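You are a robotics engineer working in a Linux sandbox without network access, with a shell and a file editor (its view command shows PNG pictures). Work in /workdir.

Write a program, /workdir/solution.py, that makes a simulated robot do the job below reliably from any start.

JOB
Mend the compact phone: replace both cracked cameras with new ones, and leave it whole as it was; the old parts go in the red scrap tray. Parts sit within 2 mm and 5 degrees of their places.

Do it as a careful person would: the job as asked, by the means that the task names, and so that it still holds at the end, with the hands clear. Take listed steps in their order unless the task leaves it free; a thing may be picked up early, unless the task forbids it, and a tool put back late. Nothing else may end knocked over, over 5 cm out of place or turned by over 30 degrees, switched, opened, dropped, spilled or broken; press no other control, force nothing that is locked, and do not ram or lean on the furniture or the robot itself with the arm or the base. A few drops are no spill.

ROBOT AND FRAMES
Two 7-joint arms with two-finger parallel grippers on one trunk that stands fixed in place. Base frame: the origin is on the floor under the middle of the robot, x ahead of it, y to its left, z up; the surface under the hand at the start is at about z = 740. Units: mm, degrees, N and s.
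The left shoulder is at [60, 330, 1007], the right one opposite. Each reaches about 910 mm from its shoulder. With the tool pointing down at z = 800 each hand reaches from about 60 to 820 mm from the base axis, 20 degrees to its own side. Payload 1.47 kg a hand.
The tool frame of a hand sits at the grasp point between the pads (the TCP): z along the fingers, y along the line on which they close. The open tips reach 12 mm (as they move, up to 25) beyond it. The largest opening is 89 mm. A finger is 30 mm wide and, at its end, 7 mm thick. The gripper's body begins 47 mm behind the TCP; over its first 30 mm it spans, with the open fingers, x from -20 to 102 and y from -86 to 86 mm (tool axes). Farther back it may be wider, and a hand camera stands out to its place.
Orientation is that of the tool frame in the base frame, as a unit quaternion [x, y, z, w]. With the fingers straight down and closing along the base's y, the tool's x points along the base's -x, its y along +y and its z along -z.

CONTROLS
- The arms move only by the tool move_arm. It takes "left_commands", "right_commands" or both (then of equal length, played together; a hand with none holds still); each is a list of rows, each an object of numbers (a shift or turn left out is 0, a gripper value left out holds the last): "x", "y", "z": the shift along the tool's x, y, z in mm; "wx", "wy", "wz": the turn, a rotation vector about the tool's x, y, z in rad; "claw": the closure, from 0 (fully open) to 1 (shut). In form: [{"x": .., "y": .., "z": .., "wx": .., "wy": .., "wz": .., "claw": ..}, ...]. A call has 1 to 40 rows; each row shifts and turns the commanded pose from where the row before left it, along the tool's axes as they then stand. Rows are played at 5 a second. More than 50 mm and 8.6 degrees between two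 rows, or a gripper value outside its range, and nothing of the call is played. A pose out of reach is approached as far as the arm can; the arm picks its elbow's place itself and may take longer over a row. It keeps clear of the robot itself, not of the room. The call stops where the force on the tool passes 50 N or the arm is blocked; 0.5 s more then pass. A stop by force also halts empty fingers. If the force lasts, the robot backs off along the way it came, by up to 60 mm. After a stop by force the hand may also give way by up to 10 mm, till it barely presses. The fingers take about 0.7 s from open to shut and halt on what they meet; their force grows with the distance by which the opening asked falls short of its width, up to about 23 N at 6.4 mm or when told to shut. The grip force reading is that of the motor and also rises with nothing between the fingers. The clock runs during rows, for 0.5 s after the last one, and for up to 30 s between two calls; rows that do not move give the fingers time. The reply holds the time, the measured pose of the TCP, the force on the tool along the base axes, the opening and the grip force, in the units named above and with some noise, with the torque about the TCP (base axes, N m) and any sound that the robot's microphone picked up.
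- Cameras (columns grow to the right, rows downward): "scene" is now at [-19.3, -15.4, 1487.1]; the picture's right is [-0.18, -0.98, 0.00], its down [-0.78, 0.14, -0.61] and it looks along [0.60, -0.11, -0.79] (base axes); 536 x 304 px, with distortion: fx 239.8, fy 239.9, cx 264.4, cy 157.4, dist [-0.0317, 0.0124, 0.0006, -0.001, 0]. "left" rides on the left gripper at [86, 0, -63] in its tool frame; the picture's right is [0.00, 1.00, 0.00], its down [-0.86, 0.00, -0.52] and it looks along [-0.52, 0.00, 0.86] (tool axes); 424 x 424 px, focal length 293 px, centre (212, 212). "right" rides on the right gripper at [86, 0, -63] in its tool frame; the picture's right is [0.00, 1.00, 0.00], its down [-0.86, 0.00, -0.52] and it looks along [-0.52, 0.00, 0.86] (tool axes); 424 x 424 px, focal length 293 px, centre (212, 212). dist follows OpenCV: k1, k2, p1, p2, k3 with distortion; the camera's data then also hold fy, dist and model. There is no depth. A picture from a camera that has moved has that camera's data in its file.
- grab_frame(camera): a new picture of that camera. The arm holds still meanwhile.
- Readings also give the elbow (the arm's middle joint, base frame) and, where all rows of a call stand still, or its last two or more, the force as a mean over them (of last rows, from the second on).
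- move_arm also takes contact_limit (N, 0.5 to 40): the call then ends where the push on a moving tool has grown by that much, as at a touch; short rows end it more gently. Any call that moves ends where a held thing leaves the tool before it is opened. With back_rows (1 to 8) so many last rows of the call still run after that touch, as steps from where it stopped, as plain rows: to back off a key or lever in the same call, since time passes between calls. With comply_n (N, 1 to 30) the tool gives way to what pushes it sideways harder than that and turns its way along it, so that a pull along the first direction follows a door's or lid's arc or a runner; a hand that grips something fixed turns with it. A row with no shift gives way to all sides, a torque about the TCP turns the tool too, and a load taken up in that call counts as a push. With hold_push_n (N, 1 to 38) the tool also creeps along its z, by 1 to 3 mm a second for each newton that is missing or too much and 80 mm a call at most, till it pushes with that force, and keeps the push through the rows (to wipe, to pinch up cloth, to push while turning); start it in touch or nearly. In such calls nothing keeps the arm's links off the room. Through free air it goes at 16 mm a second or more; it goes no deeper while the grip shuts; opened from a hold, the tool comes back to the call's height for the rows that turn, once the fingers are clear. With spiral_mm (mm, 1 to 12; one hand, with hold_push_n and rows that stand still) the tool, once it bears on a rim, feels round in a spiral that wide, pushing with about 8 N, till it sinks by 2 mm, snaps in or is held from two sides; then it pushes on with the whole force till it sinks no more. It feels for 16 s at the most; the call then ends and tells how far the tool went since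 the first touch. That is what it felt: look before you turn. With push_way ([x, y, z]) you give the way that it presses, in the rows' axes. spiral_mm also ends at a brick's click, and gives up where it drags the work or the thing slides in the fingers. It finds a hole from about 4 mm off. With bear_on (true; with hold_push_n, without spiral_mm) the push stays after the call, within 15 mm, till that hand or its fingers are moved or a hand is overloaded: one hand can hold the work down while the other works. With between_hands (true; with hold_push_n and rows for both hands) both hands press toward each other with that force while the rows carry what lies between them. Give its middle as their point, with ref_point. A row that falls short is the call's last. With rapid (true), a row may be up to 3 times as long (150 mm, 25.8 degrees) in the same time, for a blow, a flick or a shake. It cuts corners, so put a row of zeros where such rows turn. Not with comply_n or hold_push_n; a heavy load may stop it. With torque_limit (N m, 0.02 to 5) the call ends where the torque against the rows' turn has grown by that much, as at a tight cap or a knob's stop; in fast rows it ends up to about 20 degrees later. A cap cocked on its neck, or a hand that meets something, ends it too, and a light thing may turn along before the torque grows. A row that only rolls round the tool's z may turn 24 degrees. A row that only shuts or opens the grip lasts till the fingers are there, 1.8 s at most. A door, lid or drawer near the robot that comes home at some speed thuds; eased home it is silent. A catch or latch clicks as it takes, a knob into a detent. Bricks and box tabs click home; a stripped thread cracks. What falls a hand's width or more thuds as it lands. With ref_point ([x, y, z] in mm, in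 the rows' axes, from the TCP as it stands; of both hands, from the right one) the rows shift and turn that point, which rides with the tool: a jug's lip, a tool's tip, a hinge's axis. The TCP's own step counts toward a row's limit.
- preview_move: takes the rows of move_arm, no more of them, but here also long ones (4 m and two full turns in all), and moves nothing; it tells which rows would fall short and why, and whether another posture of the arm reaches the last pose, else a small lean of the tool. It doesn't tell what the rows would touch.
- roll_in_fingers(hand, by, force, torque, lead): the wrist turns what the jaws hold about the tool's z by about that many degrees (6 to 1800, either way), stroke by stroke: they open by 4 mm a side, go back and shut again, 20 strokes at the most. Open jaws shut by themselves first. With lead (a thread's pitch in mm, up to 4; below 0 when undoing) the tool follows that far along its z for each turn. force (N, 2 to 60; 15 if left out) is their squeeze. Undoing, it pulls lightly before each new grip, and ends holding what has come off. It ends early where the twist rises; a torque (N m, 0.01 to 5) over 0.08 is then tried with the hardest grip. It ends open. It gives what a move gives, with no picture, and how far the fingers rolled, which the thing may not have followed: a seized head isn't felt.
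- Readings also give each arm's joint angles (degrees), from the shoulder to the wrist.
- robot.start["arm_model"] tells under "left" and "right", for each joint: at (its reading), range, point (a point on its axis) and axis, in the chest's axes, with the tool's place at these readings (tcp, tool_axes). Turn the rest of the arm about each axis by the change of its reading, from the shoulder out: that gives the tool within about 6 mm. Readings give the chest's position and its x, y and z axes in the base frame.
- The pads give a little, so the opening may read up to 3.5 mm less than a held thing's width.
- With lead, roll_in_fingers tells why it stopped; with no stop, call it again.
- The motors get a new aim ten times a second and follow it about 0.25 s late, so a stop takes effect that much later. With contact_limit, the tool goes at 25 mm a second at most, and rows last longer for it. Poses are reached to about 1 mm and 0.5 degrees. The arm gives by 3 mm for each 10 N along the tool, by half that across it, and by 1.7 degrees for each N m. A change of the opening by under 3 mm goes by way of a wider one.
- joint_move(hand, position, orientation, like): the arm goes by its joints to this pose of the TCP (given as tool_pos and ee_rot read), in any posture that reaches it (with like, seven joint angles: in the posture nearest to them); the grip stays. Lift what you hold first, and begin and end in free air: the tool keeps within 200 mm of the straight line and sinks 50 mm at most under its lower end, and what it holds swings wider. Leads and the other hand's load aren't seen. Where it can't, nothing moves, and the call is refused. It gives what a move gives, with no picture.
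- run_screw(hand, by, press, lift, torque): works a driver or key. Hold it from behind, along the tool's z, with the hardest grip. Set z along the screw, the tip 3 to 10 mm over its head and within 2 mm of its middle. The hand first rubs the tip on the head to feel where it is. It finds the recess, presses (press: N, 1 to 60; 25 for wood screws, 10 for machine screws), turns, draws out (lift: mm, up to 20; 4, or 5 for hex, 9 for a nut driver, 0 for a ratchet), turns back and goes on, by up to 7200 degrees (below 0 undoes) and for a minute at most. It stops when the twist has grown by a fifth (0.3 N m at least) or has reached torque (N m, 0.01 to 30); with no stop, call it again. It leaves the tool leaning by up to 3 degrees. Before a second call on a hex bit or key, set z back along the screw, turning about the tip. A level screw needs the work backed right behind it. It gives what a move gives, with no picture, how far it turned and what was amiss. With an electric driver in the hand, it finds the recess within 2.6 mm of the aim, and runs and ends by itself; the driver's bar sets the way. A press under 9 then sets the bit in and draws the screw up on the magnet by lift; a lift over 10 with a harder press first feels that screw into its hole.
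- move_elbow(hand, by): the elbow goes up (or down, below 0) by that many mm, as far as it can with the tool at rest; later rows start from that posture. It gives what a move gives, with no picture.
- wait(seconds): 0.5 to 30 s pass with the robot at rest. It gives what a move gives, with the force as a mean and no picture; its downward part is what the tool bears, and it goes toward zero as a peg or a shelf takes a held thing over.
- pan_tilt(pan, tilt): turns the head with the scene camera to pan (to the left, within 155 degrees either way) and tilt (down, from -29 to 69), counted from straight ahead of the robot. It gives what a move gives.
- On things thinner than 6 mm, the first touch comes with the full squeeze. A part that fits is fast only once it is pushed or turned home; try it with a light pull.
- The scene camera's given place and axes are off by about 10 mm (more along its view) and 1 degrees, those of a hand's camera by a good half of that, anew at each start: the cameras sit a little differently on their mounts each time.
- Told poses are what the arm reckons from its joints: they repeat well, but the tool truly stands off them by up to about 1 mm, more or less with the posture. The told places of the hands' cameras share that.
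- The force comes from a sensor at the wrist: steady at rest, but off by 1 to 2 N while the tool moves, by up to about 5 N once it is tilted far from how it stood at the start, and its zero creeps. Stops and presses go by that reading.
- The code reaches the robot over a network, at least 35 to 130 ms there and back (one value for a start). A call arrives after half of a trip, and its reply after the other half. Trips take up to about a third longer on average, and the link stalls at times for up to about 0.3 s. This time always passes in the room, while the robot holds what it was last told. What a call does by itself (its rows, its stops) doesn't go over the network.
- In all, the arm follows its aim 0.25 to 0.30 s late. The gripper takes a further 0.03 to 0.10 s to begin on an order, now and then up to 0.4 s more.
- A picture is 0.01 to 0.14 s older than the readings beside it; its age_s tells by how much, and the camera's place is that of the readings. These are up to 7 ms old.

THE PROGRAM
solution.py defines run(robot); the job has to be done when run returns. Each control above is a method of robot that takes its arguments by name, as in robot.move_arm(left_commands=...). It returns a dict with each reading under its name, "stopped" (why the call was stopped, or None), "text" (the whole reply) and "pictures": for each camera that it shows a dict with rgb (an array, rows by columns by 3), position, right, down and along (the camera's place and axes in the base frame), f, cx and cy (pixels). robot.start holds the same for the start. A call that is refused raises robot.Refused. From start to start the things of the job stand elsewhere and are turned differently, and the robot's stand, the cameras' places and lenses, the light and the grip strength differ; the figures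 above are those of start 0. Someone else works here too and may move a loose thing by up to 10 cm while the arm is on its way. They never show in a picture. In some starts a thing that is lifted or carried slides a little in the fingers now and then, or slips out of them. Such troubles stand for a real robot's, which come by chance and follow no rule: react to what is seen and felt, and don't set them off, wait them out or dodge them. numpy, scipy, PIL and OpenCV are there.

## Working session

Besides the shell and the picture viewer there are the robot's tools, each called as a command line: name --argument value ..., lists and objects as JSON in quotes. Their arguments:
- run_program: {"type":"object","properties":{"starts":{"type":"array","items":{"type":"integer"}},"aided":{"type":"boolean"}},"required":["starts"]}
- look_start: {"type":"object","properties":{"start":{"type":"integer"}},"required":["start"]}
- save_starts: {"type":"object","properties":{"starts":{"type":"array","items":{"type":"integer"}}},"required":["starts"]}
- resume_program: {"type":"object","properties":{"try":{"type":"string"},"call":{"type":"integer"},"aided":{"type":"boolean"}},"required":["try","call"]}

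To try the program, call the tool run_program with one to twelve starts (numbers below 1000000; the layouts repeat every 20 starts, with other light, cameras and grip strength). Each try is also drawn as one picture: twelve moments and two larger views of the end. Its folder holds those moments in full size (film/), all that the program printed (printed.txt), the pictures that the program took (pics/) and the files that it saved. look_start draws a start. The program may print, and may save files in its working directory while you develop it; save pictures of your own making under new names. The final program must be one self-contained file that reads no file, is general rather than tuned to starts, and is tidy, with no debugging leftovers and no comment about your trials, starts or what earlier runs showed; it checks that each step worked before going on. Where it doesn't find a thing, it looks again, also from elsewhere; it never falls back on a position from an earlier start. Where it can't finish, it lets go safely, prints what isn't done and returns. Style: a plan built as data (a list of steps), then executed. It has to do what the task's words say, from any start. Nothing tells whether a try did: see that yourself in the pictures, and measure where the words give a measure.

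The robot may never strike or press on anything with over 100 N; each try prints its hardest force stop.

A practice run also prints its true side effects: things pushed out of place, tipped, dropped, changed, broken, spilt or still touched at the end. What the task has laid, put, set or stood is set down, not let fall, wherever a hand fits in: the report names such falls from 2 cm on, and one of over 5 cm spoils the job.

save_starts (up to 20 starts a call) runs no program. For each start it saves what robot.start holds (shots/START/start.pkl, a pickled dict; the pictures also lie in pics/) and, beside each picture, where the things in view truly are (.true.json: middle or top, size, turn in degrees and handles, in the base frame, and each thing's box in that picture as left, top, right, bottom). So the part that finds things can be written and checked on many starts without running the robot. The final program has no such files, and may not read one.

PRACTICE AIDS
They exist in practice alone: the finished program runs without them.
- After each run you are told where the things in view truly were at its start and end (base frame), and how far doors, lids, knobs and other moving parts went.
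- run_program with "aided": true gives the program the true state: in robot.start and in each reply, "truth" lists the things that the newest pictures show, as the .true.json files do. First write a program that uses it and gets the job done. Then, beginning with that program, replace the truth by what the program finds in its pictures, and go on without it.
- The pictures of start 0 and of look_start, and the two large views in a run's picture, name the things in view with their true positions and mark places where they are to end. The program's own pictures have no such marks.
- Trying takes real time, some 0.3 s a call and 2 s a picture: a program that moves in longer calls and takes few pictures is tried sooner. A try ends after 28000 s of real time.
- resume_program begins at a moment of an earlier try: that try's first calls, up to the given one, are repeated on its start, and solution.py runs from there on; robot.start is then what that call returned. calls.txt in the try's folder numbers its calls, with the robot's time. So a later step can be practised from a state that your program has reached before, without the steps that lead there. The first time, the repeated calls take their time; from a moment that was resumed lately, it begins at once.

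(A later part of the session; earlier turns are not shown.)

```bash
cd /workdir; ls; cat build.sh; wc -l src/*; ls runs | tail -30
```

```text
bak
build.sh
dev
pics
runs
shots
solution.py
src
start0
#!/bin/bash
# usage: build.sh [extra files]  -> solution.py
cd /workdir; cat src/s1_geometry.py src/s2_models.py src/s3_vision.py src/s4_arm.py src/s5_job.py "$@" > solution.py; python3 -c "
import ast;ast.parse(open('/workdir/solution.py').read())" && wc -l solution.py
  164 src/s1_geometry.py
   73 src/s2_models.py
  226 src/s3_vision.py
  198 src/s4_arm.py
  624 src/s5_job.py
 1285 total
026_start23
027_start23
028_start105
028_start17
028_start23
029_start0
029_start1
029_start2
029_start4
029_start5
029_start6
030_start0
031_start0
031_start2
031_start4
031_start5
031_start6
032_start1
032_start11
032_start12
032_start13
032_start5
032_start7
032_start8
032_start9
033_start11
033_start12
033_start13
033_start7
033_start9
```

```bash
cd /workdir; cat src/s1_geometry.py src/s2_models.py
```

```text
"""Mend the compact phone: take off its covers, swap both cameras, close it again.

Everything is found in the pictures of the hand cameras: a drawing of each thing is
matched for a first guess, then its edges are fitted for the exact pose. Poses are
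4 x 4 matrices in mm; angles are in degrees.
"""
import re
from contextlib import suppress
from dataclasses import dataclass
from functools import lru_cache
from itertools import product

import cv2
import numpy as np
from numpy.linalg import inv, norm
from scipy import fft
from scipy.spatial.transform import Rotation


# ---------------------------------------------------------------- poses

def rotation(vector):
    return Rotation.from_rotvec(np.radians(vector)).as_matrix()


def rotation_vector(turn):
    return np.degrees(Rotation.from_matrix(turn[:3, :3]).as_rotvec())


def frame(place=(0, 0, 0), yaw=0.0, turn=None):
    pose = np.eye(4)
    pose[:3, :3] = rotation([0, 0, yaw]) if turn is None else turn
    pose[:3, 3] = place
    return pose


def nudged(pose, change):
    """The pose shifted and turned about its own origin, along the outer axes."""
    return frame(pose[:3, 3] + change[:3], turn=rotation(change[3:6]) @ pose[:3, :3])


def apply(pose, points):
    return np.asarray(points, float) @ pose[:3, :3].T + pose[:3, 3]


def heading(vector):
    return np.degrees(np.arctan2(vector[1], vector[0]))


def wrapped(angle):
    return (angle + 180) % 360 - 180


def tilt(pose):
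    return np.degrees(np.arccos(np.clip(pose[2, 2], -1, 1)))


def grid(*axes):
    return np.array(list(product(*axes)), float)


def span(reach, step):
    return np.arange(-int(reach / step), int(reach / step) + 1) * step


# ---------------------------------------------------------------- shapes

def rect(x0, x1, y0, y1, radius=0.0):
    corners = np.array([(x1, y1), (x0, y1), (x0, y0), (x1, y0)], float)
    if not radius:
        return corners
    arc = np.linspace(0, np.pi / 2, 5 if radius > 3 else 2)
    return np.vstack([corner - radius * np.sign(corner - corners.mean(0))
                      + radius * np.c_[np.cos(arc + k * np.pi / 2), np.sin(arc + k * np.pi / 2)]
                      for k, corner in enumerate(corners)])


def disc(x, y, radius, corners=12):
    angle = (np.arange(corners) + 0.5) * 2 * np.pi / corners
    return [x, y] + radius * np.c_[np.cos(angle), np.sin(angle)]


class Solid:
    """An upright prism, or a flat mark where both heights are equal.

    against: the colour expected next to its edges, if that is known.
    edges: which are fitted: 'outline', 'all' (creases too), 'top' or None.
    shiny: its steep faces mirror the ground.
    """

    def __init__(self, outline, low, high, colour, against=None, edges='outline', shiny=False):
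        outline = np.asarray(outline, float)
        self.colour, self.edges, self.shiny, self.flat = np.array(colour, float), edges, shiny, low == high
        self.contrast = np.zeros(3)
        if against is not None:
            self.contrast = (self.colour - against) / norm(self.colour - against)
        self.low, self.high = (np.c_[outline, np.full(len(outline), z)] for z in (low, high))
        side = np.roll(outline, -1, 0) - outline
        self.walls = np.c_[side[:, 1], -side[:, 0], 0 * side[:, 0]] / norm(side, axis=1)[:, None]
        self.normals = np.vstack([self.walls, [0, 0, 1], [0, 0, -1]])
        self.offsets = np.r_[(self.walls * self.low).sum(1), high, -low]

    def faces(self, eye):
        """Corners and normal of each face that is turned to the eye."""
        count = len(self.low)
        for i in np.flatnonzero(self.normals @ eye > self.offsets):
            j = (i + 1) % count
            if i == count or (i > count and not self.flat):
                yield (self.high if i == count else self.low), self.normals[i]
            elif not self.flat:
                yield np.array([self.low[i], self.low[j], self.high[j], self.high[i]]), self.normals[i]

    def shade(self, normal, ray, ground):
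        """The colour of a face with that normal, seen along the ray; both in the base frame."""
        if self.shiny and ray[2] - 2 * (ray @ normal) * normal[2] < 0:
            return self.colour * ground / 190
        return self.colour * (1 if normal[2] > 0.6 else 0.75)

    def hides(self, points, eye):
        outside = points @ self.normals.T - self.offsets + 0.05
        leaving = (eye - points) @ self.normals.T
        cross = -outside / np.where(np.abs(leaving) < 1e-9, 1e-9, leaving)
        enters = np.where(leaving < 0, cross, 0).max(1)
        return np.maximum(enters, 0.002) < np.where(leaving >= 0, cross, 1).min(1)


class Model:
    """Solids, and points along their edges. Those of a `merged` one show only a common outline."""

    def __init__(self, solids, step=2.3, merged=False):
        self.solids, self.merged = solids, merged
        self.corners = np.vstack([np.vstack([solid.low, solid.high]) for solid in solids])
        self.middle, radius = self.corners.mean(0), norm(self.corners[:, :2], axis=1).max()
        self.small, self.scale = radius < 20, min(1.5, 45 / radius)
        self.half = radius + 4 / self.scale
        up, rows = np.array([0.0, 0, 1]), []
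        for k, solid in enumerate(solids):
            for i, wall in enumerate(solid.walls if solid.edges else []):
                j = (i + 1) % len(solid.low)
                lines = [(solid.high[i], solid.high[j], up, wall, solid.flat or solid.edges == 'all')]
                if not solid.flat and solid.edges != 'top':
                    lines += [(solid.low[i], solid.low[j], -up, wall, False),
                              (solid.low[j], solid.high[j], wall, solid.walls[j], False)]
                for a, b, first, second, crease in lines:
                    length = norm(b - a)
                    count = max(int(length / step + 0.4), int(length > 1))
                    out = wall if solid.flat else first + second
                    rows += [np.r_[a + (n + 0.5) / count * (b - a), (b - a) / length, out,
                                   first, second, solid.contrast, crease, k] for n in range(count)]
        rows = np.array(rows)
        self.points, self.along, self.out, self.first, self.second, self.contrast = np.hsplit(rows[:, :18], 6)
        self.crease, self.owner = rows[:, 18] > 0, rows[:, 19]

    def seen(self, eye):
        """Indices of the edge points that can be seen from the eye."""
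        first, second = (((eye - self.points) * face).sum(1) > 0 for face in (self.first, self.second))
        seen = np.where(self.crease, first, first != second) | (self.crease & second & (self.out[:, 2] != 0))
        tested = eye + 2 * (self.points + 0.1 * self.out - eye) if self.merged else self.points
        for k, solid in enumerate(self.solids):
            if not solid.flat:
                seen &= (self.owner == k) | ~solid.hides(tested, eye)
        return np.flatnonzero(seen)


# ---------------------------------------------------------------- the things
# Each has its origin at its foot. In the phone, -y is the end with the cameras.

MAT, TEAL, RED, BLUE = (75, 120, 100), (50, 130, 145), (150, 48, 42), (40, 70, 140)
WHITE, SILVER, GREY, SLATE, BLACK = (215, 215, 200), (160, 160, 158), (115, 115, 115), (68, 68, 72), (32, 32, 32)
GOLD, ORANGE, LENS = (170, 135, 60), (135, 88, 45), (60, 62, 90)


def mark(outline, height, colour, against=None, edges='outline'):
    return Solid(outline, height, height, colour, against, edges)


def back_cover(foot):
    top = foot + 7.7
    return ([Solid(rect(-30, 30, -68, 68, 9), foot, top, TEAL, edges='top'),
             mark(disc(0, -52.15, 2.2), top, WHITE, TEAL)]
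            + [mark(disc(x, -52.1, 7.22, 16), top + 1.5, SILVER, TEAL) for x in (-13, 13)]
            + [mark(disc(x, -52.1, 4.9), top + 1.5, SLATE, edges=None) for x in (-13, 13)]
            + [mark(rect(-9, 9, y - 0.42, y + 0.42), top, BLACK, TEAL) for y in (53.7, 55.7, 57.7)])


def camera_module(body, lens, against):
    return Model([Solid(rect(-6.5, 6.5, -6.5, 6.5), 0, 4.2, body, edges='all', shiny=True),
                  Solid(disc(0, 0, 4.35), 4.2, 8.15, BLACK, against),
                  mark(disc(0, 0, 3.0), 8.15, lens, edges=None),
                  Solid(rect(-3.05, 3.05, 6.3, 10.8), 1.9, 2.15, ORANGE, (89, 89, 89)),
                  Solid(rect(-4.5, 4.5, 10.6, 16.05), 0.9, 2.35, BLACK)], step=2.0)


BACK_COVER = Model(back_cover(0), step=2.7)
ANTENNA_COVER = Model([
    Solid(rect(-22, 22, -19, 19), 0, 2.8, BLACK, edges=None),
    Solid(rect(-23, 23, -20.3, 19.7), 2.8, 4.3, BLACK, edges=None),
    mark(rect(-1.22, 1.22, -18.95, -4.5), 4.3, GOLD, BLACK),
    mark(rect(-19.3, -0.78, -2.85, 15.65), 4.3, SILVER, BLACK),
    mark([(3.8, 15.65), (3.8, 13.22), (16.88, 13.22), (16.88, -2.85), (19.31, -2.85), (19.31, 15.65)],
         4.3, GOLD, BLACK)])
FRESH_CAMERA = camera_module(SILVER, LENS, SILVER)
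CRACKED_CAMERA = camera_module((55, 55, 58), GREY, None)
JIG = ([Solid(rect(-39, 39, -100, 100, 4), 0, 8, SLATE, edges=None)]
       + [Solid(rect(-21, 21, y - 8, y + 8), 8, 22, BLUE, edges=None) for y in (-76, 76)])
SHUT_PHONE = Model(JIG + back_cover(26.0), step=2.7)
BATTERY = Model([mark(rect(-23.15, 23.15, -31.2, 31.25, 1.2), 4.1, GREY, BLACK),
                 mark(rect(-16.03, 16.03, -25.4, 25.6, 1.2), 4.1, WHITE, GREY),
                 mark(rect(-12.8, -5.3, -21.1, -8.9), 4.1, GREY, WHITE),
                 mark(rect(-16, -10, -36.4, -31.3), 2.2, ORANGE, BLACK),
                 mark(rect(-17.5, -8.5, -42, -36.4), 0, BLACK, edges=None)])
LANDMARK = Model(BATTERY.solids[:2])
BOARD = Model([Solid(rect(-55, 55, -40, 40, 9), 0, 3.2, SILVER, MAT)], step=5)
TRAY = Model([Solid(rect(-65, 65, -60, 60, 10), 0, 20, RED, MAT)], step=5)

TABLE = 740.3
BOARD_TOP, POST_TOP, TRAY_FLOOR = 3.2, 10.7, 3.7
FULLY_OPEN = 89.0


def finger_reach(gap):
    """How far the fingertips stand out beyond the TCP."""
    return np.interp(gap, [0, 13, 20, 35, 50, 60, 70, 80, 89], [24.3, 24.7, 24.6, 24.0, 22.3, 20.5, 18.2, 15.1, 11.7])


@lru_cache(maxsize=None)
def fingers(gap):
    """Pads, their backs and the links behind them, in the tool frame."""
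    end = finger_reach(gap)
    blocks = [(-14.3, 13.4, 0, 2, 30, 1.2, 'outline'), (-14, 15.85, 2, 7, 30, 2.0, 'outline'),
              (-12, 8.7, 7, 13.4, 30, 11.9, 'outline'), (-20, 20, -1, 18, 45, 27, None),
              (-20, 20, -1, 70, 65, 42, None)]
    return Model([Solid(rect(x0, x1, *sorted(side * (gap / 2 + y) for y in (y0, y1))),
                        end - top, end - bottom, BLACK, GREY, edges)
                  for side in (-1, 1) for x0, x1, y0, y1, top, bottom, edges in blocks], merged=True)
```

```bash
cd /workdir; cat src/s3_vision.py
```

```text
# ---------------------------------------------------------------- seeing

MOUNT = frame([86.15, 0, -62.65], turn=rotation([0, -31.18, 0]) @ rotation([0, 0, 90]))


def sample(image, pixels, method=cv2.INTER_LINEAR):
    pixels = pixels.astype(np.float32)
    return cv2.remap(image, pixels[..., 0], pixels[..., 1], method)


def best_first(rated):
    return sorted(rated, key=lambda item: -item[0])


def paint(image, corners, colour):
    cv2.fillPoly(image, [np.round(np.clip(corners, -3000, 3000) * 16).astype(np.int32)], colour, shift=4)


class View:
    """A picture of a hand camera, with the pose of the tool and the opening at that moment."""

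    def __init__(self, picture, tool_place, gap, mount):
        self.rgb = np.asarray(picture['rgb'], np.float32)
        self.focal, self.centre = picture['f'], np.array([picture['cx'], picture['cy']]) - 0.5
        axes = Rotation.from_matrix(np.array([picture[name] for name in ('right', 'down', 'along')]).T)
        self.tool = frame(tool_place, turn=axes.as_matrix() @ MOUNT[:3, :3].T)
        self.fingers = fingers(round(gap, 1))
        self.remount(mount)

    def remount(self, mount):
        self.mount, self.camera = mount, self.tool @ mount
        self.eye = self.camera[:3, 3]
        covered = np.zeros(self.rgb.shape[:2], np.uint8)
        for solid in self.fingers.solids:
            for corners, _ in solid.faces(mount[:3, 3]):
                paint(covered, self.pixels(apply(inv(mount), corners)), 1)
        self.clear = 1 - cv2.dilate(covered, np.ones((5, 5))).astype(np.float32)

    def pixels(self, points):
        """Where points given in the camera's frame lie in the picture."""
        return self.centre + self.focal * points[..., :2] / np.maximum(points[..., 2:], 1)

    def edge_normals(self, model, chosen, pose):
        points = model.points[chosen]
        pixels, ahead, outside = (self.pixels(apply(pose, points + 0.1 * way))
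                                  for way in (0, model.along[chosen], model.out[chosen]))
        normals = (ahead - pixels)[:, ::-1] * [1, -1]
        normals *= (np.sign(((outside - pixels) * normals).sum(1)) / (norm(normals, axis=1) + 1e-9))[:, None]
        return pixels, normals

    def plan(self, middle, height, half, scale):
        """The picture laid out on a level square (rows along x), and where that shows anything."""
        steps = span(half, 1 / scale)
        x, y = np.meshgrid(middle[0] + steps, middle[1] + steps, indexing='ij')
        pixels = self.pixels(apply(inv(self.camera), np.stack([x, y, 0 * x + height], -1)))
        shrink = self.focal / norm(self.eye - [middle[0], middle[1], height]) / scale
        image = sample(cv2.GaussianBlur(self.rgb, (0, 0), max(0.4 * shrink, 0.3)), pixels)
        return image, sample(self.clear, pixels) > 0.99


def find_edges(view, model, pose, reach):
    """For the model at a pose in the camera's frame: its points in view, and the edges next to them."""
    chosen = model.seen(inv(pose)[:3, 3])
    pixels, normals = view.edge_normals(model, chosen, pose)
    inside = ((pixels > reach + 2) & (pixels < np.array(view.clear.shape[::-1]) - reach - 3)).all(1)
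    if inside.any() and model is not view.fingers:
        inside &= sample(view.clear, pixels[None])[0] > 0.99
    chosen, pixels, normals = chosen[inside], pixels[inside], normals[inside]
    if not len(chosen):
        return chosen, pixels, normals, np.zeros(0)
    steps = span(reach + 1, 0.5)
    across = pixels[:, None] + steps[:, None] * normals[:, None]
    along = (normals[:, ::-1] * [1, -1])[:, None]
    profile = np.mean([sample(view.rgb, across + k * along, cv2.INTER_CUBIC) for k in (-1.2, 0, 1.2)], 0)
    strength = edge_strength(profile[:, :-2] - profile[:, 2:], model.contrast[chosen][:, None])
    before, middle, after, steps = strength[:, :-2], strength[:, 1:-1], strength[:, 2:], steps[2:-2]
    peaks = ((middle >= before) & (middle > after)) * middle
    best = np.arange(len(chosen)), np.argmax(peaks * np.exp(-(steps / reach) ** 2), 1)
    bend = np.minimum(before[best] - 2 * middle[best] + after[best], -1e-6)
    offset = steps[best[1]] + 0.25 * np.clip((before[best] - after[best]) / bend, -1, 1)
    return chosen, pixels + offset[:, None] * normals, normals, np.clip((peaks[best] - 3) / 10, 0, 1)


def edge_strength(step, contrast):
    return np.where(contrast.any(-1), (step * contrast).sum(-1), norm(step, axis=-1))


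def adjust(scene, spread, reaches=(4, 3, 2, 1.5, 1.5)):
    """scene(x) lists (view, model, pose in the camera's frame). Gives the x that fits the
    edges best, given its spread about zero, and for each item the share of edges that agree."""
    x, stiffness = np.zeros(len(spread)), np.asarray(spread, float) ** -2
    for reach in reaches:
        found = [find_edges(*item, reach) for item in scene(x)]
        trust = np.concatenate([edges[3] for edges in found])

        def misfit(values):
            return np.concatenate([((view.pixels(apply(pose, model.points[chosen])) - pixels) * normals).sum(1)
                                   for (view, model, pose), (chosen, pixels, normals, _) in zip(scene(values), found)])

        start = misfit(x)
        slope = np.array([misfit(x + 1e-3 * unit) - start for unit in np.eye(len(x))]).T * 1e3
        change = np.zeros(len(x))
        for width in np.array([1, 0.5, 0.3, 0.25]) * reach:
            left = start + slope @ change
            weight = 4 * trust / (1 + (left / width) ** 2) ** 2
            change -= np.linalg.solve(slope.T @ (slope * weight[:, None]) + np.diag(stiffness),
                                      slope.T @ (weight * left) + stiffness * (x + change))
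        x = x + change
    agreeing = np.split(trust * np.exp(-(misfit(x) / 0.85) ** 2), np.cumsum([len(edges[0]) for edges in found])[:-1])
    return x, [part.sum() / max(len(part), 25) for part in agreeing]


def fit(views, model, guess, spread, reaches=(4, 3, 2, 1.5, 1.5)):
    """The pose near the guess that fits these views, and the mean share of agreeing edges."""
    change, shares = adjust(lambda x: [(view, model, inv(view.camera) @ nudged(guess, x)) for view in views],
                            spread, reaches)
    return nudged(guess, change), float(np.mean(shares))


def outline_scores(view, model, poses):
    """How well the edges show at each of many similar poses, given in the camera's frame."""
    usual = poses[len(poses) // 2]
    chosen = model.seen(inv(usual)[:3, 3])
    _, normals = view.edge_normals(model, chosen, usual)
    pixels = view.pixels(np.einsum('kij,nj->kni', poses[:, :3, :3], model.points[chosen]) + poses[:, None, :3, 3])
    image = 60 * np.log(cv2.GaussianBlur(view.rgb, (0, 0), 1.0) + 20)
    step = sample(image, pixels - 1.8 * normals) - sample(image, pixels + 1.8 * normals)
    shown = 1 if model is view.fingers else sample(view.clear, pixels)
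    return (np.tanh(edge_strength(step, model.contrast[chosen]) / 40) * shown).mean(1)


def drawing(model, pose, eye, height, ground):
    """The model as View.plan would show it on a square about its origin, and how much of each pixel it covers."""
    size, local = len(span(model.half, 1 / model.scale)), apply(inv(pose), eye)
    image = np.full((3 * size, 3 * size, 4), [*ground, 0], np.uint8)
    solids = model.solids
    if model.small:
        solids = sorted(solids, key=lambda solid: -norm((solid.low + solid.high).mean(0) / 2 - local))
    for solid in solids:
        for corners, normal in solid.faces(local):
            rays = apply(pose, corners) - eye
            level = eye + rays * (height - eye[2]) / rays[:, 2:] - pose[:3, 3]
            colour = solid.shade(pose[:3, :3] @ normal, rays[0], ground)
            paint(image, level[:, 1::-1] * 3 * model.scale + (3 * size - 1) / 2, [*colour, 255])
    image = cv2.resize(image, (size, size), interpolation=cv2.INTER_AREA).astype(np.float32)
    image = cv2.GaussianBlur(image, (0, 0), 0.6)
    return image[..., :3], image[..., 3] / 255


def tones(colours):
    """Colours on a scale on which light and shade count for less than hue."""
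    return np.log(colours + 20) @ (np.eye(3, dtype=np.float32) - 0.2)


def likeness(view, model, pose):
    """Correlation of the picture with the model's own colours, within its outline."""
    height = apply(pose, model.middle)[2]
    image, shown = view.plan(pose[:2, 3], height, model.half, model.scale)
    drawn, cover = drawing(model, pose, view.eye, height, np.median(image, axis=(0, 1)))
    inside = shown & (cover > 0.85)
    if inside.sum() <= 0.4 * cover.sum():
        return 0.0
    seen, drawn = (tones(colours[inside]) - tones(colours[inside]).mean(0) for colours in (image, drawn))
    return max(float((seen * drawn).sum() / (norm(seen) * norm(drawn) + 1e-9)), 0.0)


def match(view, model, turns, middle, reach, floor):
    """Rated poses at which the model's drawing correlates with the picture: for each of the
    turns, lying at the floor's height, with its origin within reach of the middle."""
    height = floor + 0.6 * np.ptp(model.corners[:, 2])
    image, shown = view.plan(middle, height, reach + model.half, model.scale)
    if shown.mean() < 0.1:
        return []
    image[~shown] = ground = np.median(image[shown], axis=0)
    image, shape, found = tones(image) - tones(ground), [fft.next_fast_len(len(image), True)] * 2, []
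    spectra = fft.rfft2(np.stack([*np.moveaxis(image, 2, 0), (image ** 2).sum(2)]), shape)
    for turn in turns:
        pose = frame([middle[0], middle[1], floor - (model.corners @ turn[2]).min()], turn=turn)
        drawn, cover = drawing(model, pose, view.eye, height, ground)
        mask = cv2.dilate(np.float32(cover > 0.2), np.ones([5 if model.small else 21] * 2))
        drawn = (tones(drawn) - tones(drawn[mask > 0]).mean(0)) * mask[..., None]
        kernels = fft.rfft2(np.stack([*np.moveaxis(drawn, 2, 0), mask]), shape).conj()
        count = len(image) - len(mask) + 1
        sums = fft.irfft2([*(spectra * kernels[3]), (spectra * kernels)[:3].sum(0)], shape)[:, :count, :count]
        spread = sums[3] - (sums[:3] ** 2).sum(0) / mask.sum() + 0.001 * mask.sum()
        scores = sums[4] / (norm(drawn) * np.sqrt(spread))
        peaks = np.argwhere(scores == cv2.dilate(scores, np.ones((15, 15))))
        found += [(scores[tuple(peak)], frame([*(peak - (count - 1) / 2) / model.scale, 0]) @ pose)
                  for peak in peaks[np.argsort(-scores[tuple(peaks.T)])[:4]]]
    return best_first(found)


def differences(before, after, middle, height):
    """Points at that height where two views from one place differ, the largest difference first."""
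    half, scale = 280, 0.7
    (old, seen), (new, shown) = (view.plan(middle, height, half, scale) for view in (before, after))
    change = cv2.GaussianBlur(np.log(new + 20) - np.log(old + 20), (0, 0), 1.0)
    change = norm(change - np.median(change[seen & shown], axis=0), axis=-1)
    changed = cv2.morphologyEx(np.uint8(seen & shown & (change > 0.25)), cv2.MORPH_CLOSE, np.ones((7, 7)))
    _, _, stats, centres = cv2.connectedComponentsWithStats(changed)
    return [np.r_[middle[:2] - half + centre[::-1] / scale, height]
            for area, centre in best_first(zip(stats[1:, cv2.CC_STAT_AREA], centres[1:])) if area > 15]


def calibrate_fingers(view):
    """The camera's mount as the fingers in its picture tell it."""
    shifts = grid(span(15, 1.0), span(15, 1.0), span(18, 3.0))
    scores = outline_scores(view, view.fingers, np.array([frame(-shift) @ inv(MOUNT) for shift in shifts]))
    rough = MOUNT @ frame(shifts[scores.argmax()])
    change, _ = adjust(lambda x: [(view, view.fingers, inv(nudged(rough, x)))], [5, 5, 5, 0.4, 0.4, 0.4])
    return nudged(rough, change)


def calibrate(views, mount, phone):
    """Mount and phone together, from the fingers and the shut phone in these views."""
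    def scene(x):
        camera, items = nudged(mount, x[:6]), []
        for view, error in zip(views, x[12:].reshape(-1, 3)):
            items += [(view, view.fingers, inv(camera)),
                      (view, SHUT_PHONE, inv(frame(error) @ view.tool @ camera) @ nudged(phone, x[6:12]))]
        return items

    change, shares = adjust(scene, [5, 5, 5, 1, 1, 1, 5, 5, 3, 0.02, 0.02, 3] + [0.2] * 3 * len(views))
    return nudged(mount, change[:6]), nudged(phone, change[6:12]), min(shares)
```

```bash
cd /workdir; cat src/s4_arm.py
```

```text
# ---------------------------------------------------------------- the arms

TRAVEL, CLEARANCE = 66.0, 39.0  # of the TCP and of its load over the table: clear of the phone, yet low


class Setback(Exception):
    """Something did not work out; the step may be tried again."""
    weight = 1


class Lost(Setback):
    """A thing was looked for everywhere."""
    weight = 4


def require(condition, complaint):
    if not condition:
        raise Setback(complaint)


def hand(place, yaw=0.0, lean=(0, 0)):
    """A tool pose. At yaw 0 the fingers close along x and the camera is on their +y side."""
    return frame(place, turn=rotation([*lean, 0]) @ rotation([0, 0, yaw - 90]) @ np.diag([-1.0, 1, -1]))


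def stance_pose(stance):
    return hand(stance[:3], stance[5], stance[3:5])


def raised(pose, by):
    return frame([0, 0, by]) @ pose


def lowest(model, pose):
    return apply(pose, model.corners)[:, 2].min()


class Arm:
    """One arm with its camera. It keeps its commanded pose as a stance: place, lean and yaw."""

    def __init__(self, robot, side, sounds):
        self.robot, self.side, self.sounds, self.reading = robot, side, sounds, dict(robot.start)
        self.outward, self.easy_turn = (1, 282) if side == 'left' else (-1, -102)
        self.shoulder = np.array([60.0, 330 * self.outward, 1007])
        self.home = hand([330, 430 * self.outward, 1050], 90 + 45 * self.outward)
        self.table, self.part, self.held, self.watched = TABLE, None, None, (None,)
        self.aim = self.stance(self.tool)
        wound = self.bearing(self.aim) + self.easy_turn + self.outward * self.joints[6]
        self.aim[5] = wound + wrapped(self.aim[5] - wound)
        self.first_view = View(robot.start['pictures'][side], self.tool[:3, 3], self.gap, MOUNT)
        self.mount = calibrate_fingers(self.first_view)
        self.first_view.remount(self.mount)

    @property
    def tool(self):
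        return frame(self.reading[f'{self.side}_tool_pos'],
                     turn=Rotation.from_quat(self.reading[f'{self.side}_ee_rot']).as_matrix())

    @property
    def gap(self):
        return float(self.reading[f'{self.side}_finger_gap'])

    @property
    def joints(self):
        return list(self.reading[f'{self.side}_joint angles'])

    @property
    def push(self):
        return self.reading[f'{self.side}_wrist_force'][2]

    def bearing(self, place):
        return heading(place[:2] - self.shoulder[:2])

    def stance(self, pose):
        axis = np.cross(pose[:3, 2], [0, 0, 1])
        lean = axis / max(norm(axis), 1e-9) * (180 - tilt(pose))
        yaw, easiest = heading(rotation(-lean) @ pose[:3, 0]) - 90, self.bearing(pose[:3, 3]) + self.easy_turn
        return np.r_[pose[:3, 3], lean[:2], easiest + wrapped(yaw - easiest)]

    def turns_to(self, pose):
        return abs(self.stance(pose)[5] - self.bearing(pose[:3, 3]) - self.easy_turn) < 156

    def reaches(self, pose, spare=0):
        wrist = pose[:3, 3] - 247 * pose[:3, 2] - self.shoulder
        along = wrist @ pose[:3, 2]
        return np.hypot(along, norm(wrist - along * pose[:3, 2]) - 76) < 648 - spare

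    def leaning(self, place, yaw, angle):
        """The tool pose whose fingers point away from the shoulder by that angle."""
        return hand(place, yaw, (rotation([0, 0, self.bearing(place)]) @ [0, -angle, 0])[:2])

    def call(self, control, **arguments):
        reply = control(**arguments)
        self.reading.update(reply)
        for line in re.findall(r'^heard.*', reply['text'], re.MULTILINE):
            self.sounds += re.findall(r'snap|pop', line)
        return reply

    def play(self, rows, **options):
        """True if all rows were played."""
        return not self.call(self.robot.move_arm, **{f'{self.side}_commands': rows}, **options)['stopped']

    def check_load(self):
        if self.part:
            part, part.pose = self.part, self.tool @ self.held
            if self.gap < 1:
                self.part, part.fallen, part.doubtful = None, True, True
                raise Setback(f'the {part.name} slipped out of the fingers')

    def move(self, goal, step=40.0, gap=None, rest=0, touch=None):
        """Goes straight to the goal. With touch (N) it stops at such a contact, and tells if it did."""
        start, end = self.aim, self.stance(goal)
        count = int(np.ceil(max(norm(end[:3] - start[:3]) / step, norm(end[3:] - start[3:]) / 7.5, 1)))
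        path = [stance_pose(stance) for stance in np.linspace(start, end, count + 1)]
        rows = [dict(zip(('x', 'y', 'z', 'wx', 'wy', 'wz'), [*way[:3, 3], *np.radians(rotation_vector(way))]))
                for way in (inv(a) @ b for a, b in zip(path, path[1:]))] + [{}] * rest
        if gap is not None:
            rows[0]['claw'] = 1 - gap / FULLY_OPEN
        options = {'contact_limit': touch} if touch else {}
        played = all(self.play(rows[i:i + 40], **options) for i in range(0, len(rows), 40))
        reached = self.stance(self.tool)
        reached[5] = (start[5] + end[5]) / 2 + wrapped(reached[5] - (start[5] + end[5]) / 2)
        self.aim = end if played and np.abs(reached - end).max() < (12 if touch else 4) else reached
        if touch and not played and norm((reached - end)[:2]) < 2:
            self.aim = np.r_[end[:2], reached[2], end[3:]]
        self.check_load()
        require(played or touch, 'the arm was stopped on its way')
        return not played

    def lift_needed(self, pose):
        """How far that pose is below the height for travel."""
        load = lowest(self.part.model, pose @ self.held) if self.part else np.inf
        return self.table + max(TRAVEL - pose[2, 3], CLEARANCE - load)

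    def rise(self):
        pose = stance_pose(self.aim)
        if self.lift_needed(pose) > 1:
            self.move(raised(pose, self.lift_needed(pose)), step=12)

    def head_for(self, goal, gap=None, rest=0):
        """Goes over to the goal as far as it can, but no lower than the height for travel."""
        self.rise()
        swung_round = abs(self.joints[0] + self.outward * self.bearing(self.aim)) > 80
        if not self.part and (swung_round or self.joints[3] < 10):
            self.unfold()
        self.move(raised(goal, max(self.lift_needed(goal), 0)), 25 if self.part else 40, gap, rest)

    def travel(self, goal, gap=None, rest=0):
        self.head_for(goal, gap, rest)
        require(norm((self.tool - goal)[:2, 3]) < 5, 'the hand does not get to its place')

    def by_joints(self, pose, posture):
        self.call(self.robot.joint_move, hand=self.side, position=pose[:3, 3].tolist(),
                  orientation=Rotation.from_matrix(pose[:3, :3]).as_quat().tolist(), like=posture)

    def unfold(self):
        """Takes up a posture with the elbow up, from which the whole workplace is reached."""
        ready = hand([520, 300 * self.outward, 980])
        with suppress(self.robot.Refused):
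            self.by_joints(ready, [0, 15, 0, 90, 0, 75, 90 * self.outward])
            self.aim = self.stance(ready)

    def settle(self):
        """Takes out the small drift that stopped moves leave between the aim and the tool."""
        self.by_joints(stance_pose(self.aim), self.joints)
        self.check_load()

    def feel_down(self, goal, beyond, step=0.7):
        """Lowers the tool till it touches, at most so far beyond the goal. Gives its height over the goal."""
        if not self.move(raised(goal, min(4, self.aim[2] - goal[2, 3])), step=3, touch=3):
            self.move(raised(goal, -beyond), step=step, touch=2)
        return self.tool[2, 3] - goal[2, 3]

    def set_gap(self, gap):
        self.play([{'claw': 1 - gap / FULLY_OPEN}, {}])

    def release(self, gap):
        self.part.fallen, self.part = False, None
        self.set_gap(min(gap, FULLY_OPEN))
        self.rise()

    def view(self):
        picture = self.call(self.robot.grab_frame, camera=self.side)['pictures'][self.side]
        return View(picture, self.tool[:3, 3], self.gap, self.mount)

    def look(self, target, yaw, distance, gap=FULLY_OPEN):
        """A view of the target; the hand leans and stands back if it is far away."""
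        for angle, back in [(angle, 0) for angle in range(0, 36, 5)] + [(35, back) for back in range(20, 400, 20)]:
            pose = self.leaning(target, yaw, angle)
            pose[:3, 3] -= pose[:3, :3] @ apply(self.mount, [0, 0, distance])
            pose[:3, 3] -= rotation([0, 0, self.bearing(target)]) @ [back, 0, 0]
            pose[2, 3] = max(pose[2, 3], self.table + TRAVEL + angle)
            if self.reaches(pose, 10):
                break
        self.head_for(pose, gap, rest=2)
        return self.view()
```

```bash
cd /workdir; sed -n 1,330p src/s5_job.py
```

```text
# ---------------------------------------------------------------- the job

LYING = [3, 3, 0.3, 0.05, 0.05, 5]  # how far a pose may be off its guess: shifts, then turns
FREE = [3, 3, 1, 4, 4, 5]
FLOORS = (0, BOARD_TOP, 8, POST_TOP, 15, 21, 26, 30.6)  # what a part may lie on, over the table
LIKELY, CONVINCING, CERTAIN = 0.44, 0.6, 0.68  # ratings of a fit
ATTEMPTS = 10


@dataclass(eq=False)
class Thing:
    name: str
    model: Model
    pose: np.ndarray = None  # where it was last seen
    doubtful: bool = False  # it has to be measured from two sides
    fallen: bool = False  # it has slipped out of the fingers


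@dataclass(eq=False)
class Part(Thing):
    seat: tuple = None  # of its origin, in the phone
    grip: tuple = None  # of the TCP, in the part
    width: float = 0
    room: float = 0  # by which the fingers may open wider than that in the phone
    button: tuple = None  # where it is pressed home
    fast: bool = False  # snapped into the phone, to stay there


def camera(name, model, x):
    return Part(name, model, seat=(x, -52.72, 25.7), grip=(0, 0, 26.0), width=13, room=6, button=(0, 0, 9.0))


def rate(views, model, guess, spread):
    """How sure it is that these views show the model near the guess, and its pose."""
    pose, share = fit(views, model, guess, spread)
    if model.small:
        return np.sqrt(share * np.mean([likeness(view, model, pose) for view in views])), pose
    return share ** (0.5 if model in (BOARD, TRAY) else 1.5), pose


def resting(model, pose, floor):
    """The pose, set in the nearest way in which the thing can lie on that floor."""
    way = max((way for ways in attitudes(model) for way in ways), key=lambda way: way[2] @ pose[2, :3])
    spin = pose[:3, :3] @ way.T
    level = frame(pose[:3, 3], turn=rotation([0, 0, heading(spin[:2, 0] + [spin[1, 1], -spin[0, 1]])]) @ way)
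    return raised(level, floor - lowest(model, level))


def misplacement(model, pose, other):
    """How far, sideways, the model's corners at one pose are from those at the other."""
    return norm((apply(pose, model.corners) - apply(other, model.corners))[:, :2], axis=1).max()


def alike(pose, other):
    return norm((pose - other)[:3, 3]) < 3 and norm(rotation_vector(inv(pose) @ other)) < 12


def attitudes(model):
    """The ways in which a thing may lie: the usual one, then the others."""
    yield [np.eye(3)]
    if model.small:
        yield [rotation(turn) for turn in ([0, 90, 0], [0, -90, 0], [0, 118, 0], [0, -118, 0],
                                           [90, 0, 0], [118, 0, 0], [180, 0, 0])]
    elif model in (BACK_COVER, ANTENNA_COVER, BATTERY):
        yield [rotation(angle * axis) for axis in np.eye(3)[:2] for angle in span(48, 12) if angle]


def level_frame(pose):
    """A level frame at a camera, with y to the side that is to be lifted if the camera is not upright."""
    side = pose[:3, 2] if 45 < tilt(pose) < 150 else pose[:3, 1]
    return frame(pose[:3, 3], heading(side) - 90)


def cover_grips(part):
    pose = frame(part.pose[:3, 3], heading(part.pose[:3, 0])) if tilt(part.pose) < 3 else part.pose
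    return [(pose @ hand(np.add(part.grip, [0, 0.35 * part.model.half * shift, 0]), yaw), part.width)
            for shift in (0, 1, -1) for yaw in (0, 180)]


def body_grip(part, yaw):
    level = level_frame(part.pose) @ frame(yaw=yaw)
    corners = apply(inv(level) @ part.pose, part.model.corners)
    low, high, body = corners.min(0), corners.max(0), apply(inv(level) @ part.pose, [0, 0, 2.1])
    return level @ hand([(low[0] + high[0]) / 2, body[1], low[2] + part.grip[2]]), high[0] - low[0]


def barrel_grip(part, yaw):
    return level_frame(part.pose) @ hand(np.add(part.grip, [0, 0, 3.2]), yaw), 8.7


def grips(part, seated):
    """Tool poses for taking the part as it lies, the best first, each with the width between the pads."""
    if not part.model.small:
        return cover_grips(part)
    barrel = [barrel_grip(part, yaw) for yaw in range(0, 360, 45)]
    if seated:
        return barrel
    if tilt(part.pose) < 45:
        plain, shifts = [body_grip(part, yaw) for yaw in (0, 180)] + barrel, (0, 9, -9)
    else:
        plain, shifts = [body_grip(part, yaw) for yaw in (0, 180, 90, -90)], (9, 0, -9)
    tip = finger_reach(13)
    on_corner = [frame([0, 0, tip], turn=rotation([0, lean, 0])) @ frame([13, 0, -tip]) for lean in (12, 24, 36)]
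    return ([(grip @ frame([shift, 0, 0]), width) for grip, width in plain for shift in shifts]
            + [(grip @ leaned, width) for leaned in on_corner for grip, width in plain])


class Job:
    def __init__(self, robot):
        self.sounds, self.freed, self.failed_grips = [], 0, []
        self.right, self.left = self.arms = [Arm(robot, side, self.sounds) for side in ('right', 'left')]
        self.arm, self.table, self.overview, self.undisturbed = self.left, TABLE, None, True
        self.phone = Thing('phone', SHUT_PHONE)
        self.board, self.tray = Thing('spares board', BOARD), Thing('scrap tray', TRAY)
        self.back = Part('back cover', BACK_COVER, seat=(0, 0, 26.0), grip=(0, -5, 22.9),
                         width=60, room=12, button=(0, -8, 7.7))
        self.antenna = Part('antenna cover', ANTENNA_COVER, seat=(0, -41, 27.1), grip=(0, 0, 24.3),
                            width=46, room=8, button=(0, 4, 4.3))
        self.battery = Part('battery', BATTERY, seat=(0, 13.6, 26.5), grip=(0, -6, 24.9),
                            width=46.3, room=7, button=(0, -6, 4.1), fast=True)
        self.cracked = [camera('cracked camera', CRACKED_CAMERA, x) for x in (-13, 13)]
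        self.fresh = [camera('new camera', FRESH_CAMERA, x) for x in (13, -13)]
        self.parts = [self.back, self.antenna, self.battery, *self.cracked, *self.fresh]
        self.things = [self.phone, self.board, self.tray, *self.parts]

    def use(self, arm):
        if arm is not self.arm:
            self.arm.travel(self.arm.home)
            self.arm = arm
            arm.unfold()

    def others(self, part):
        return [thing for thing in self.things if thing is not part and thing.pose is not None]

    def seat(self, part):
        return self.phone.pose @ frame(part.seat)

    def snapped(self):
        """Whether a catch was heard to take, and not to let go again."""
        return self.sounds[-1:] == ['snap']

    def jolted(self):
        """Whether, since this was last asked, more catches let go than were meant to."""
        loosened = self.sounds.count('pop') - self.sounds.count('snap') > self.freed
        self.sounds.clear()
        self.freed = 0
        if loosened:
            self.undisturbed = False
            for part in self.parts:
                part.fast = False
        return loosened

    def doubt(self):
        for thing in self.things:
            thing.doubtful = True

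    # ------------------------------------------------------------ finding

    def mistaken(self, thing, pose):
        """Whether another camera is known to be at that place."""
        return thing.model.small and any(
            other is not thing and other.model.small and other.pose is not None
            and norm(other.pose[:2, 3] - pose[:2, 3]) < 10 for other in self.parts)

    def may_lie(self, thing, place, floor):
        """Whether the thing can lie at that place on something of that height."""
        if not thing.model.small:
            return floor == 0 or isinstance(thing, Part)
        return floor > 20 if self.over_phone(place, -13) else floor <= POST_TOP or self.over_phone(place, 5)

    def sightings(self, view, thing, middle, reach):
        """Rated poses at which the view may show the thing, within reach of the middle."""
        model, rated = thing.model, []
        tile = min(reach, 40 if model.small else 120 if isinstance(thing, Part) else reach)
        for ways in attitudes(model):
            turns = [rotation([0, 0, yaw]) @ way for way in ways for yaw in range(0, 360, 15 if model.small else 10)]
            found = []
            for centre in middle[:2] + grid(*[span(reach + tile - 1, 2 * tile)] * 2):
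                floors = [0]
                if isinstance(thing, Part):
                    floors = [4, 27] if self.over_phone(centre, tile + 10) else [4]
                for floor in floors:
                    found += [item for item in match(view, model, turns, centre, tile, self.table + floor)[:40]
                              if not self.mistaken(thing, item[1])][:12]
            rated = best_first(rated + [rate([view], model, pose, [5, 5, 3, 0.1, 0.1, 6])
                                        for _, pose in best_first(found)[:40 if model.small else 6]])
            if (rated and rated[0][0] > CERTAIN) or (reach > 50 and not model.small):
                break
        return rated

    def viewpoints(self, thing):
        """Where to look for a thing: at and around its last place, then all over the workplace."""
        far = 160 + 1.5 * thing.model.half
        hint = self.board if thing.pose is None and thing in self.fresh else thing
        if hint.pose is not None:
            for yaw, distance in ((0, far), (0, far + 70), (50, far + 30), (-170, far + 30)):
                yield hint.pose[:3, 3], yaw, distance
        middle = self.phone.pose[:3, 3] if self.overview else np.array([600, -50, TABLE])
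        for yaw in (0, -170):
            for x, y in grid((-20, -160), (0, -170, 170, -330, 330)):
                yield middle + [x, y, 0], yaw, far + 70

    def inspect(self, thing, sighting, yaw):
        """Looks at a sighting from two sides. Gives how sure it is that the thing is there, and its pose."""
        model, target = thing.model, apply(sighting, thing.model.middle)
        second = yaw + 50 if self.arm.turns_to(hand(target, yaw + 50)) else yaw - 45
        views = [self.arm.look(target, turn, 135 + 0.4 * model.half) for turn in (yaw, second)]
        rated = []
        for view in views if thing.fallen else views[:1]:
            for _, guess in self.sightings(view, thing, sighting[:3, 3], 22 if model.small else 45)[:4]:
                ray = apply(guess, model.middle) - view.eye
                for floor in FLOORS:
                    moved = frame(ray * (self.table + floor - lowest(model, guess)) / ray[2]) @ guess
                    if self.may_lie(thing, apply(moved, model.middle), floor):
                        rated.append(rate(views, model, moved, LYING))
        if not rated:
            return 0, sighting
        score, pose = best_first(rated)[0]
        if isinstance(thing, Part):
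            leaning = best_first([rate(views, model, guess, FREE) for _, guess in best_first(rated)[:6]])[0]
            if leaning[0] > score + 0.04:
                score, pose = leaning
        twin = {FRESH_CAMERA: CRACKED_CAMERA, CRACKED_CAMERA: FRESH_CAMERA}.get(model)
        if self.mistaken(thing, pose) or (twin and rate(views, twin, pose, LYING)[0] > score):
            return 0, pose
        return score, pose

    def confirm(self, thing, sightings, yaw=0, enough=CONVINCING):
        """Takes the best of these sightings for the thing, if it is good enough."""
        for score, pose in best_first([self.inspect(thing, sighting, yaw) for sighting in sightings])[:1]:
            if score > enough:
                thing.pose, thing.doubtful = pose, False
                return True
        return False

    def watch(self, part):
        """Keeps a picture of the way that the part is to be carried, to find it by should it fall."""
        middle = (part.pose + (self.tray.pose if part in self.cracked else self.seat(part)))[:3, 3] / 2
        self.arm.watched = part, middle, self.arm.look(middle, 0, 340)

    def traceable(self, thing):
        return thing.fallen and self.arm.watched[0] is thing

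    def changes(self):
        """Places at which something has come or gone since that picture."""
        part, middle, before = self.arm.watched
        after = self.arm.look(middle, 0, 340)
        points = differences(before, after, middle, self.table + 6)
        for point in [point for point in points if norm((point - part.pose[:3, 3])[:2]) < 170][:4]:
            on_phone = point + (after.eye - point) * 26 / (after.eye - point)[2]
            yield frame(on_phone if self.over_phone(on_phone, -8) else point)

    def search(self, thing):
        if self.traceable(thing) and self.confirm(thing, self.changes(), enough=LIKELY):
            return
        for target, yaw, distance in self.viewpoints(thing):
            view = self.arm.look(target, yaw, distance)
            checked = []
            for score, pose in self.sightings(view, thing, target, 120 if thing.model.small else 200):
                if score > LIKELY and len(checked) < 3 and all(norm(pose[:2, 3] - place) > 15 for place in checked):
                    if self.confirm(thing, [pose], yaw):
                        return
                    checked.append(pose[:2, 3])
        raise Lost(f'the {thing.name} was not found')

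    def recheck(self, view, thing):
        """Measures the thing again; true if it is still about where it was."""
        model, last = thing.model, thing.pose
        turns = [rotation([0, 0, yaw]) @ last[:3, :3] for yaw in span(12, 6)]
        guesses = [last] + [pose for _, pose in match(view, model, turns, last[:3, 3], 6, lowest(model, last))[:1]]
        score, pose = best_first([rate([view], model, guess, LYING) for guess in guesses])[0]
        if score < (LIKELY if model.small else CONVINCING):
            return False
        if model.small and score < CONVINCING and any(
                rival > score + 0.05 and norm(rotation_vector(inv(pose) @ other)) > 20
                for rival, other in self.sightings(view, thing, last[:3, 3], 12)):
            return False
        thing.pose = pose
        return True

    def locate(self, thing):
        model = thing.model
        if thing.pose is None or self.traceable(thing):
            self.search(thing)
        elif not (thing.doubtful and self.confirm(thing, [thing.pose])):
            if not self.recheck(self.arm.look(apply(thing.pose, model.middle), 0, 135 + 0.6 * model.half), thing):
                self.search(thing)

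    def over_phone(self, place, margin):
        local = apply(inv(self.phone.pose), [place[0], place[1], self.table])
        return abs(local[0]) < 39 + margin and abs(local[1]) < 100 + margin

    def clear_of_phone(self, part):
        return not any(self.over_phone(corner, 2) for corner in apply(part.pose, part.model.corners))

    def in_tray(self, part):
        return self.tray.pose is not None and (
            np.abs(apply(inv(self.tray.pose) @ part.pose, part.model.middle)) < [62, 57, 20]).all()

    def clearing(self, part, arms, shunned):
        """The nearest bare place on the mat for the part and the fingers, within reach of the arms."""
        middle, half, scale = self.phone.pose[:3, 3] + [-110, 20, 0], 200, 0.5
        image, shown = self.overview.plan(middle, self.table, half, scale)
        logs = np.log(cv2.GaussianBlur(image, (0, 0), 1.0) + 20)
        hue = logs - logs.mean(-1, keepdims=True)
        taken = (~shown | (norm(hue - np.median(hue[shown], axis=0), axis=-1) > 0.12)
                 | (norm(np.gradient(logs.mean(-1)), axis=0) > 0.04)).astype(np.uint8)
        for thing in self.others(part):
            corners = (apply(thing.pose, thing.model.corners)[:, :2] - middle[:2] + half) * scale
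            paint(taken, cv2.convexHull(corners[:, ::-1].astype(np.float32))[:, 0], 1)
        needed = 2 * (np.abs(part.model.corners[:, :2]).max(0) + [30, 18]) * scale
        free = np.argwhere(cv2.dilate(taken, np.ones(needed.astype(int)), borderValue=1) == 0)
        places = np.c_[middle[:2] - half + free / scale, np.full(len(free), self.table)]
        for place in sorted(places, key=lambda place: norm(place - part.pose[:3, 3])):
            if (all(arm.reaches(hand(place + [0, 0, 25]), 30) for arm in arms)
                    and all(norm(place - other) > 60 for other in shunned)):
                return place
        raise Setback(f'there is no room to lay the {part.name} down')

    # ------------------------------------------------------------ handling

    def obstruction(self, part, grip, opening):
        """How far other things would stand up between the fingertips' level and their own tops."""
        across = np.outer((-1, 1), opening / 2 + np.array([0, 4, 8])).ravel()
        tips, depth = apply(grip, grid(span(16, 4), across, [finger_reach(opening)])), 0
        for thing in self.others(part):
            local = apply(inv(thing.pose), tips)
            for solid in thing.model.solids:
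                under = (local @ solid.walls.T < solid.offsets[:-2]).all(1)
                depth = (solid.high[0, 2] - local[under, 2]).max(initial=depth)
```

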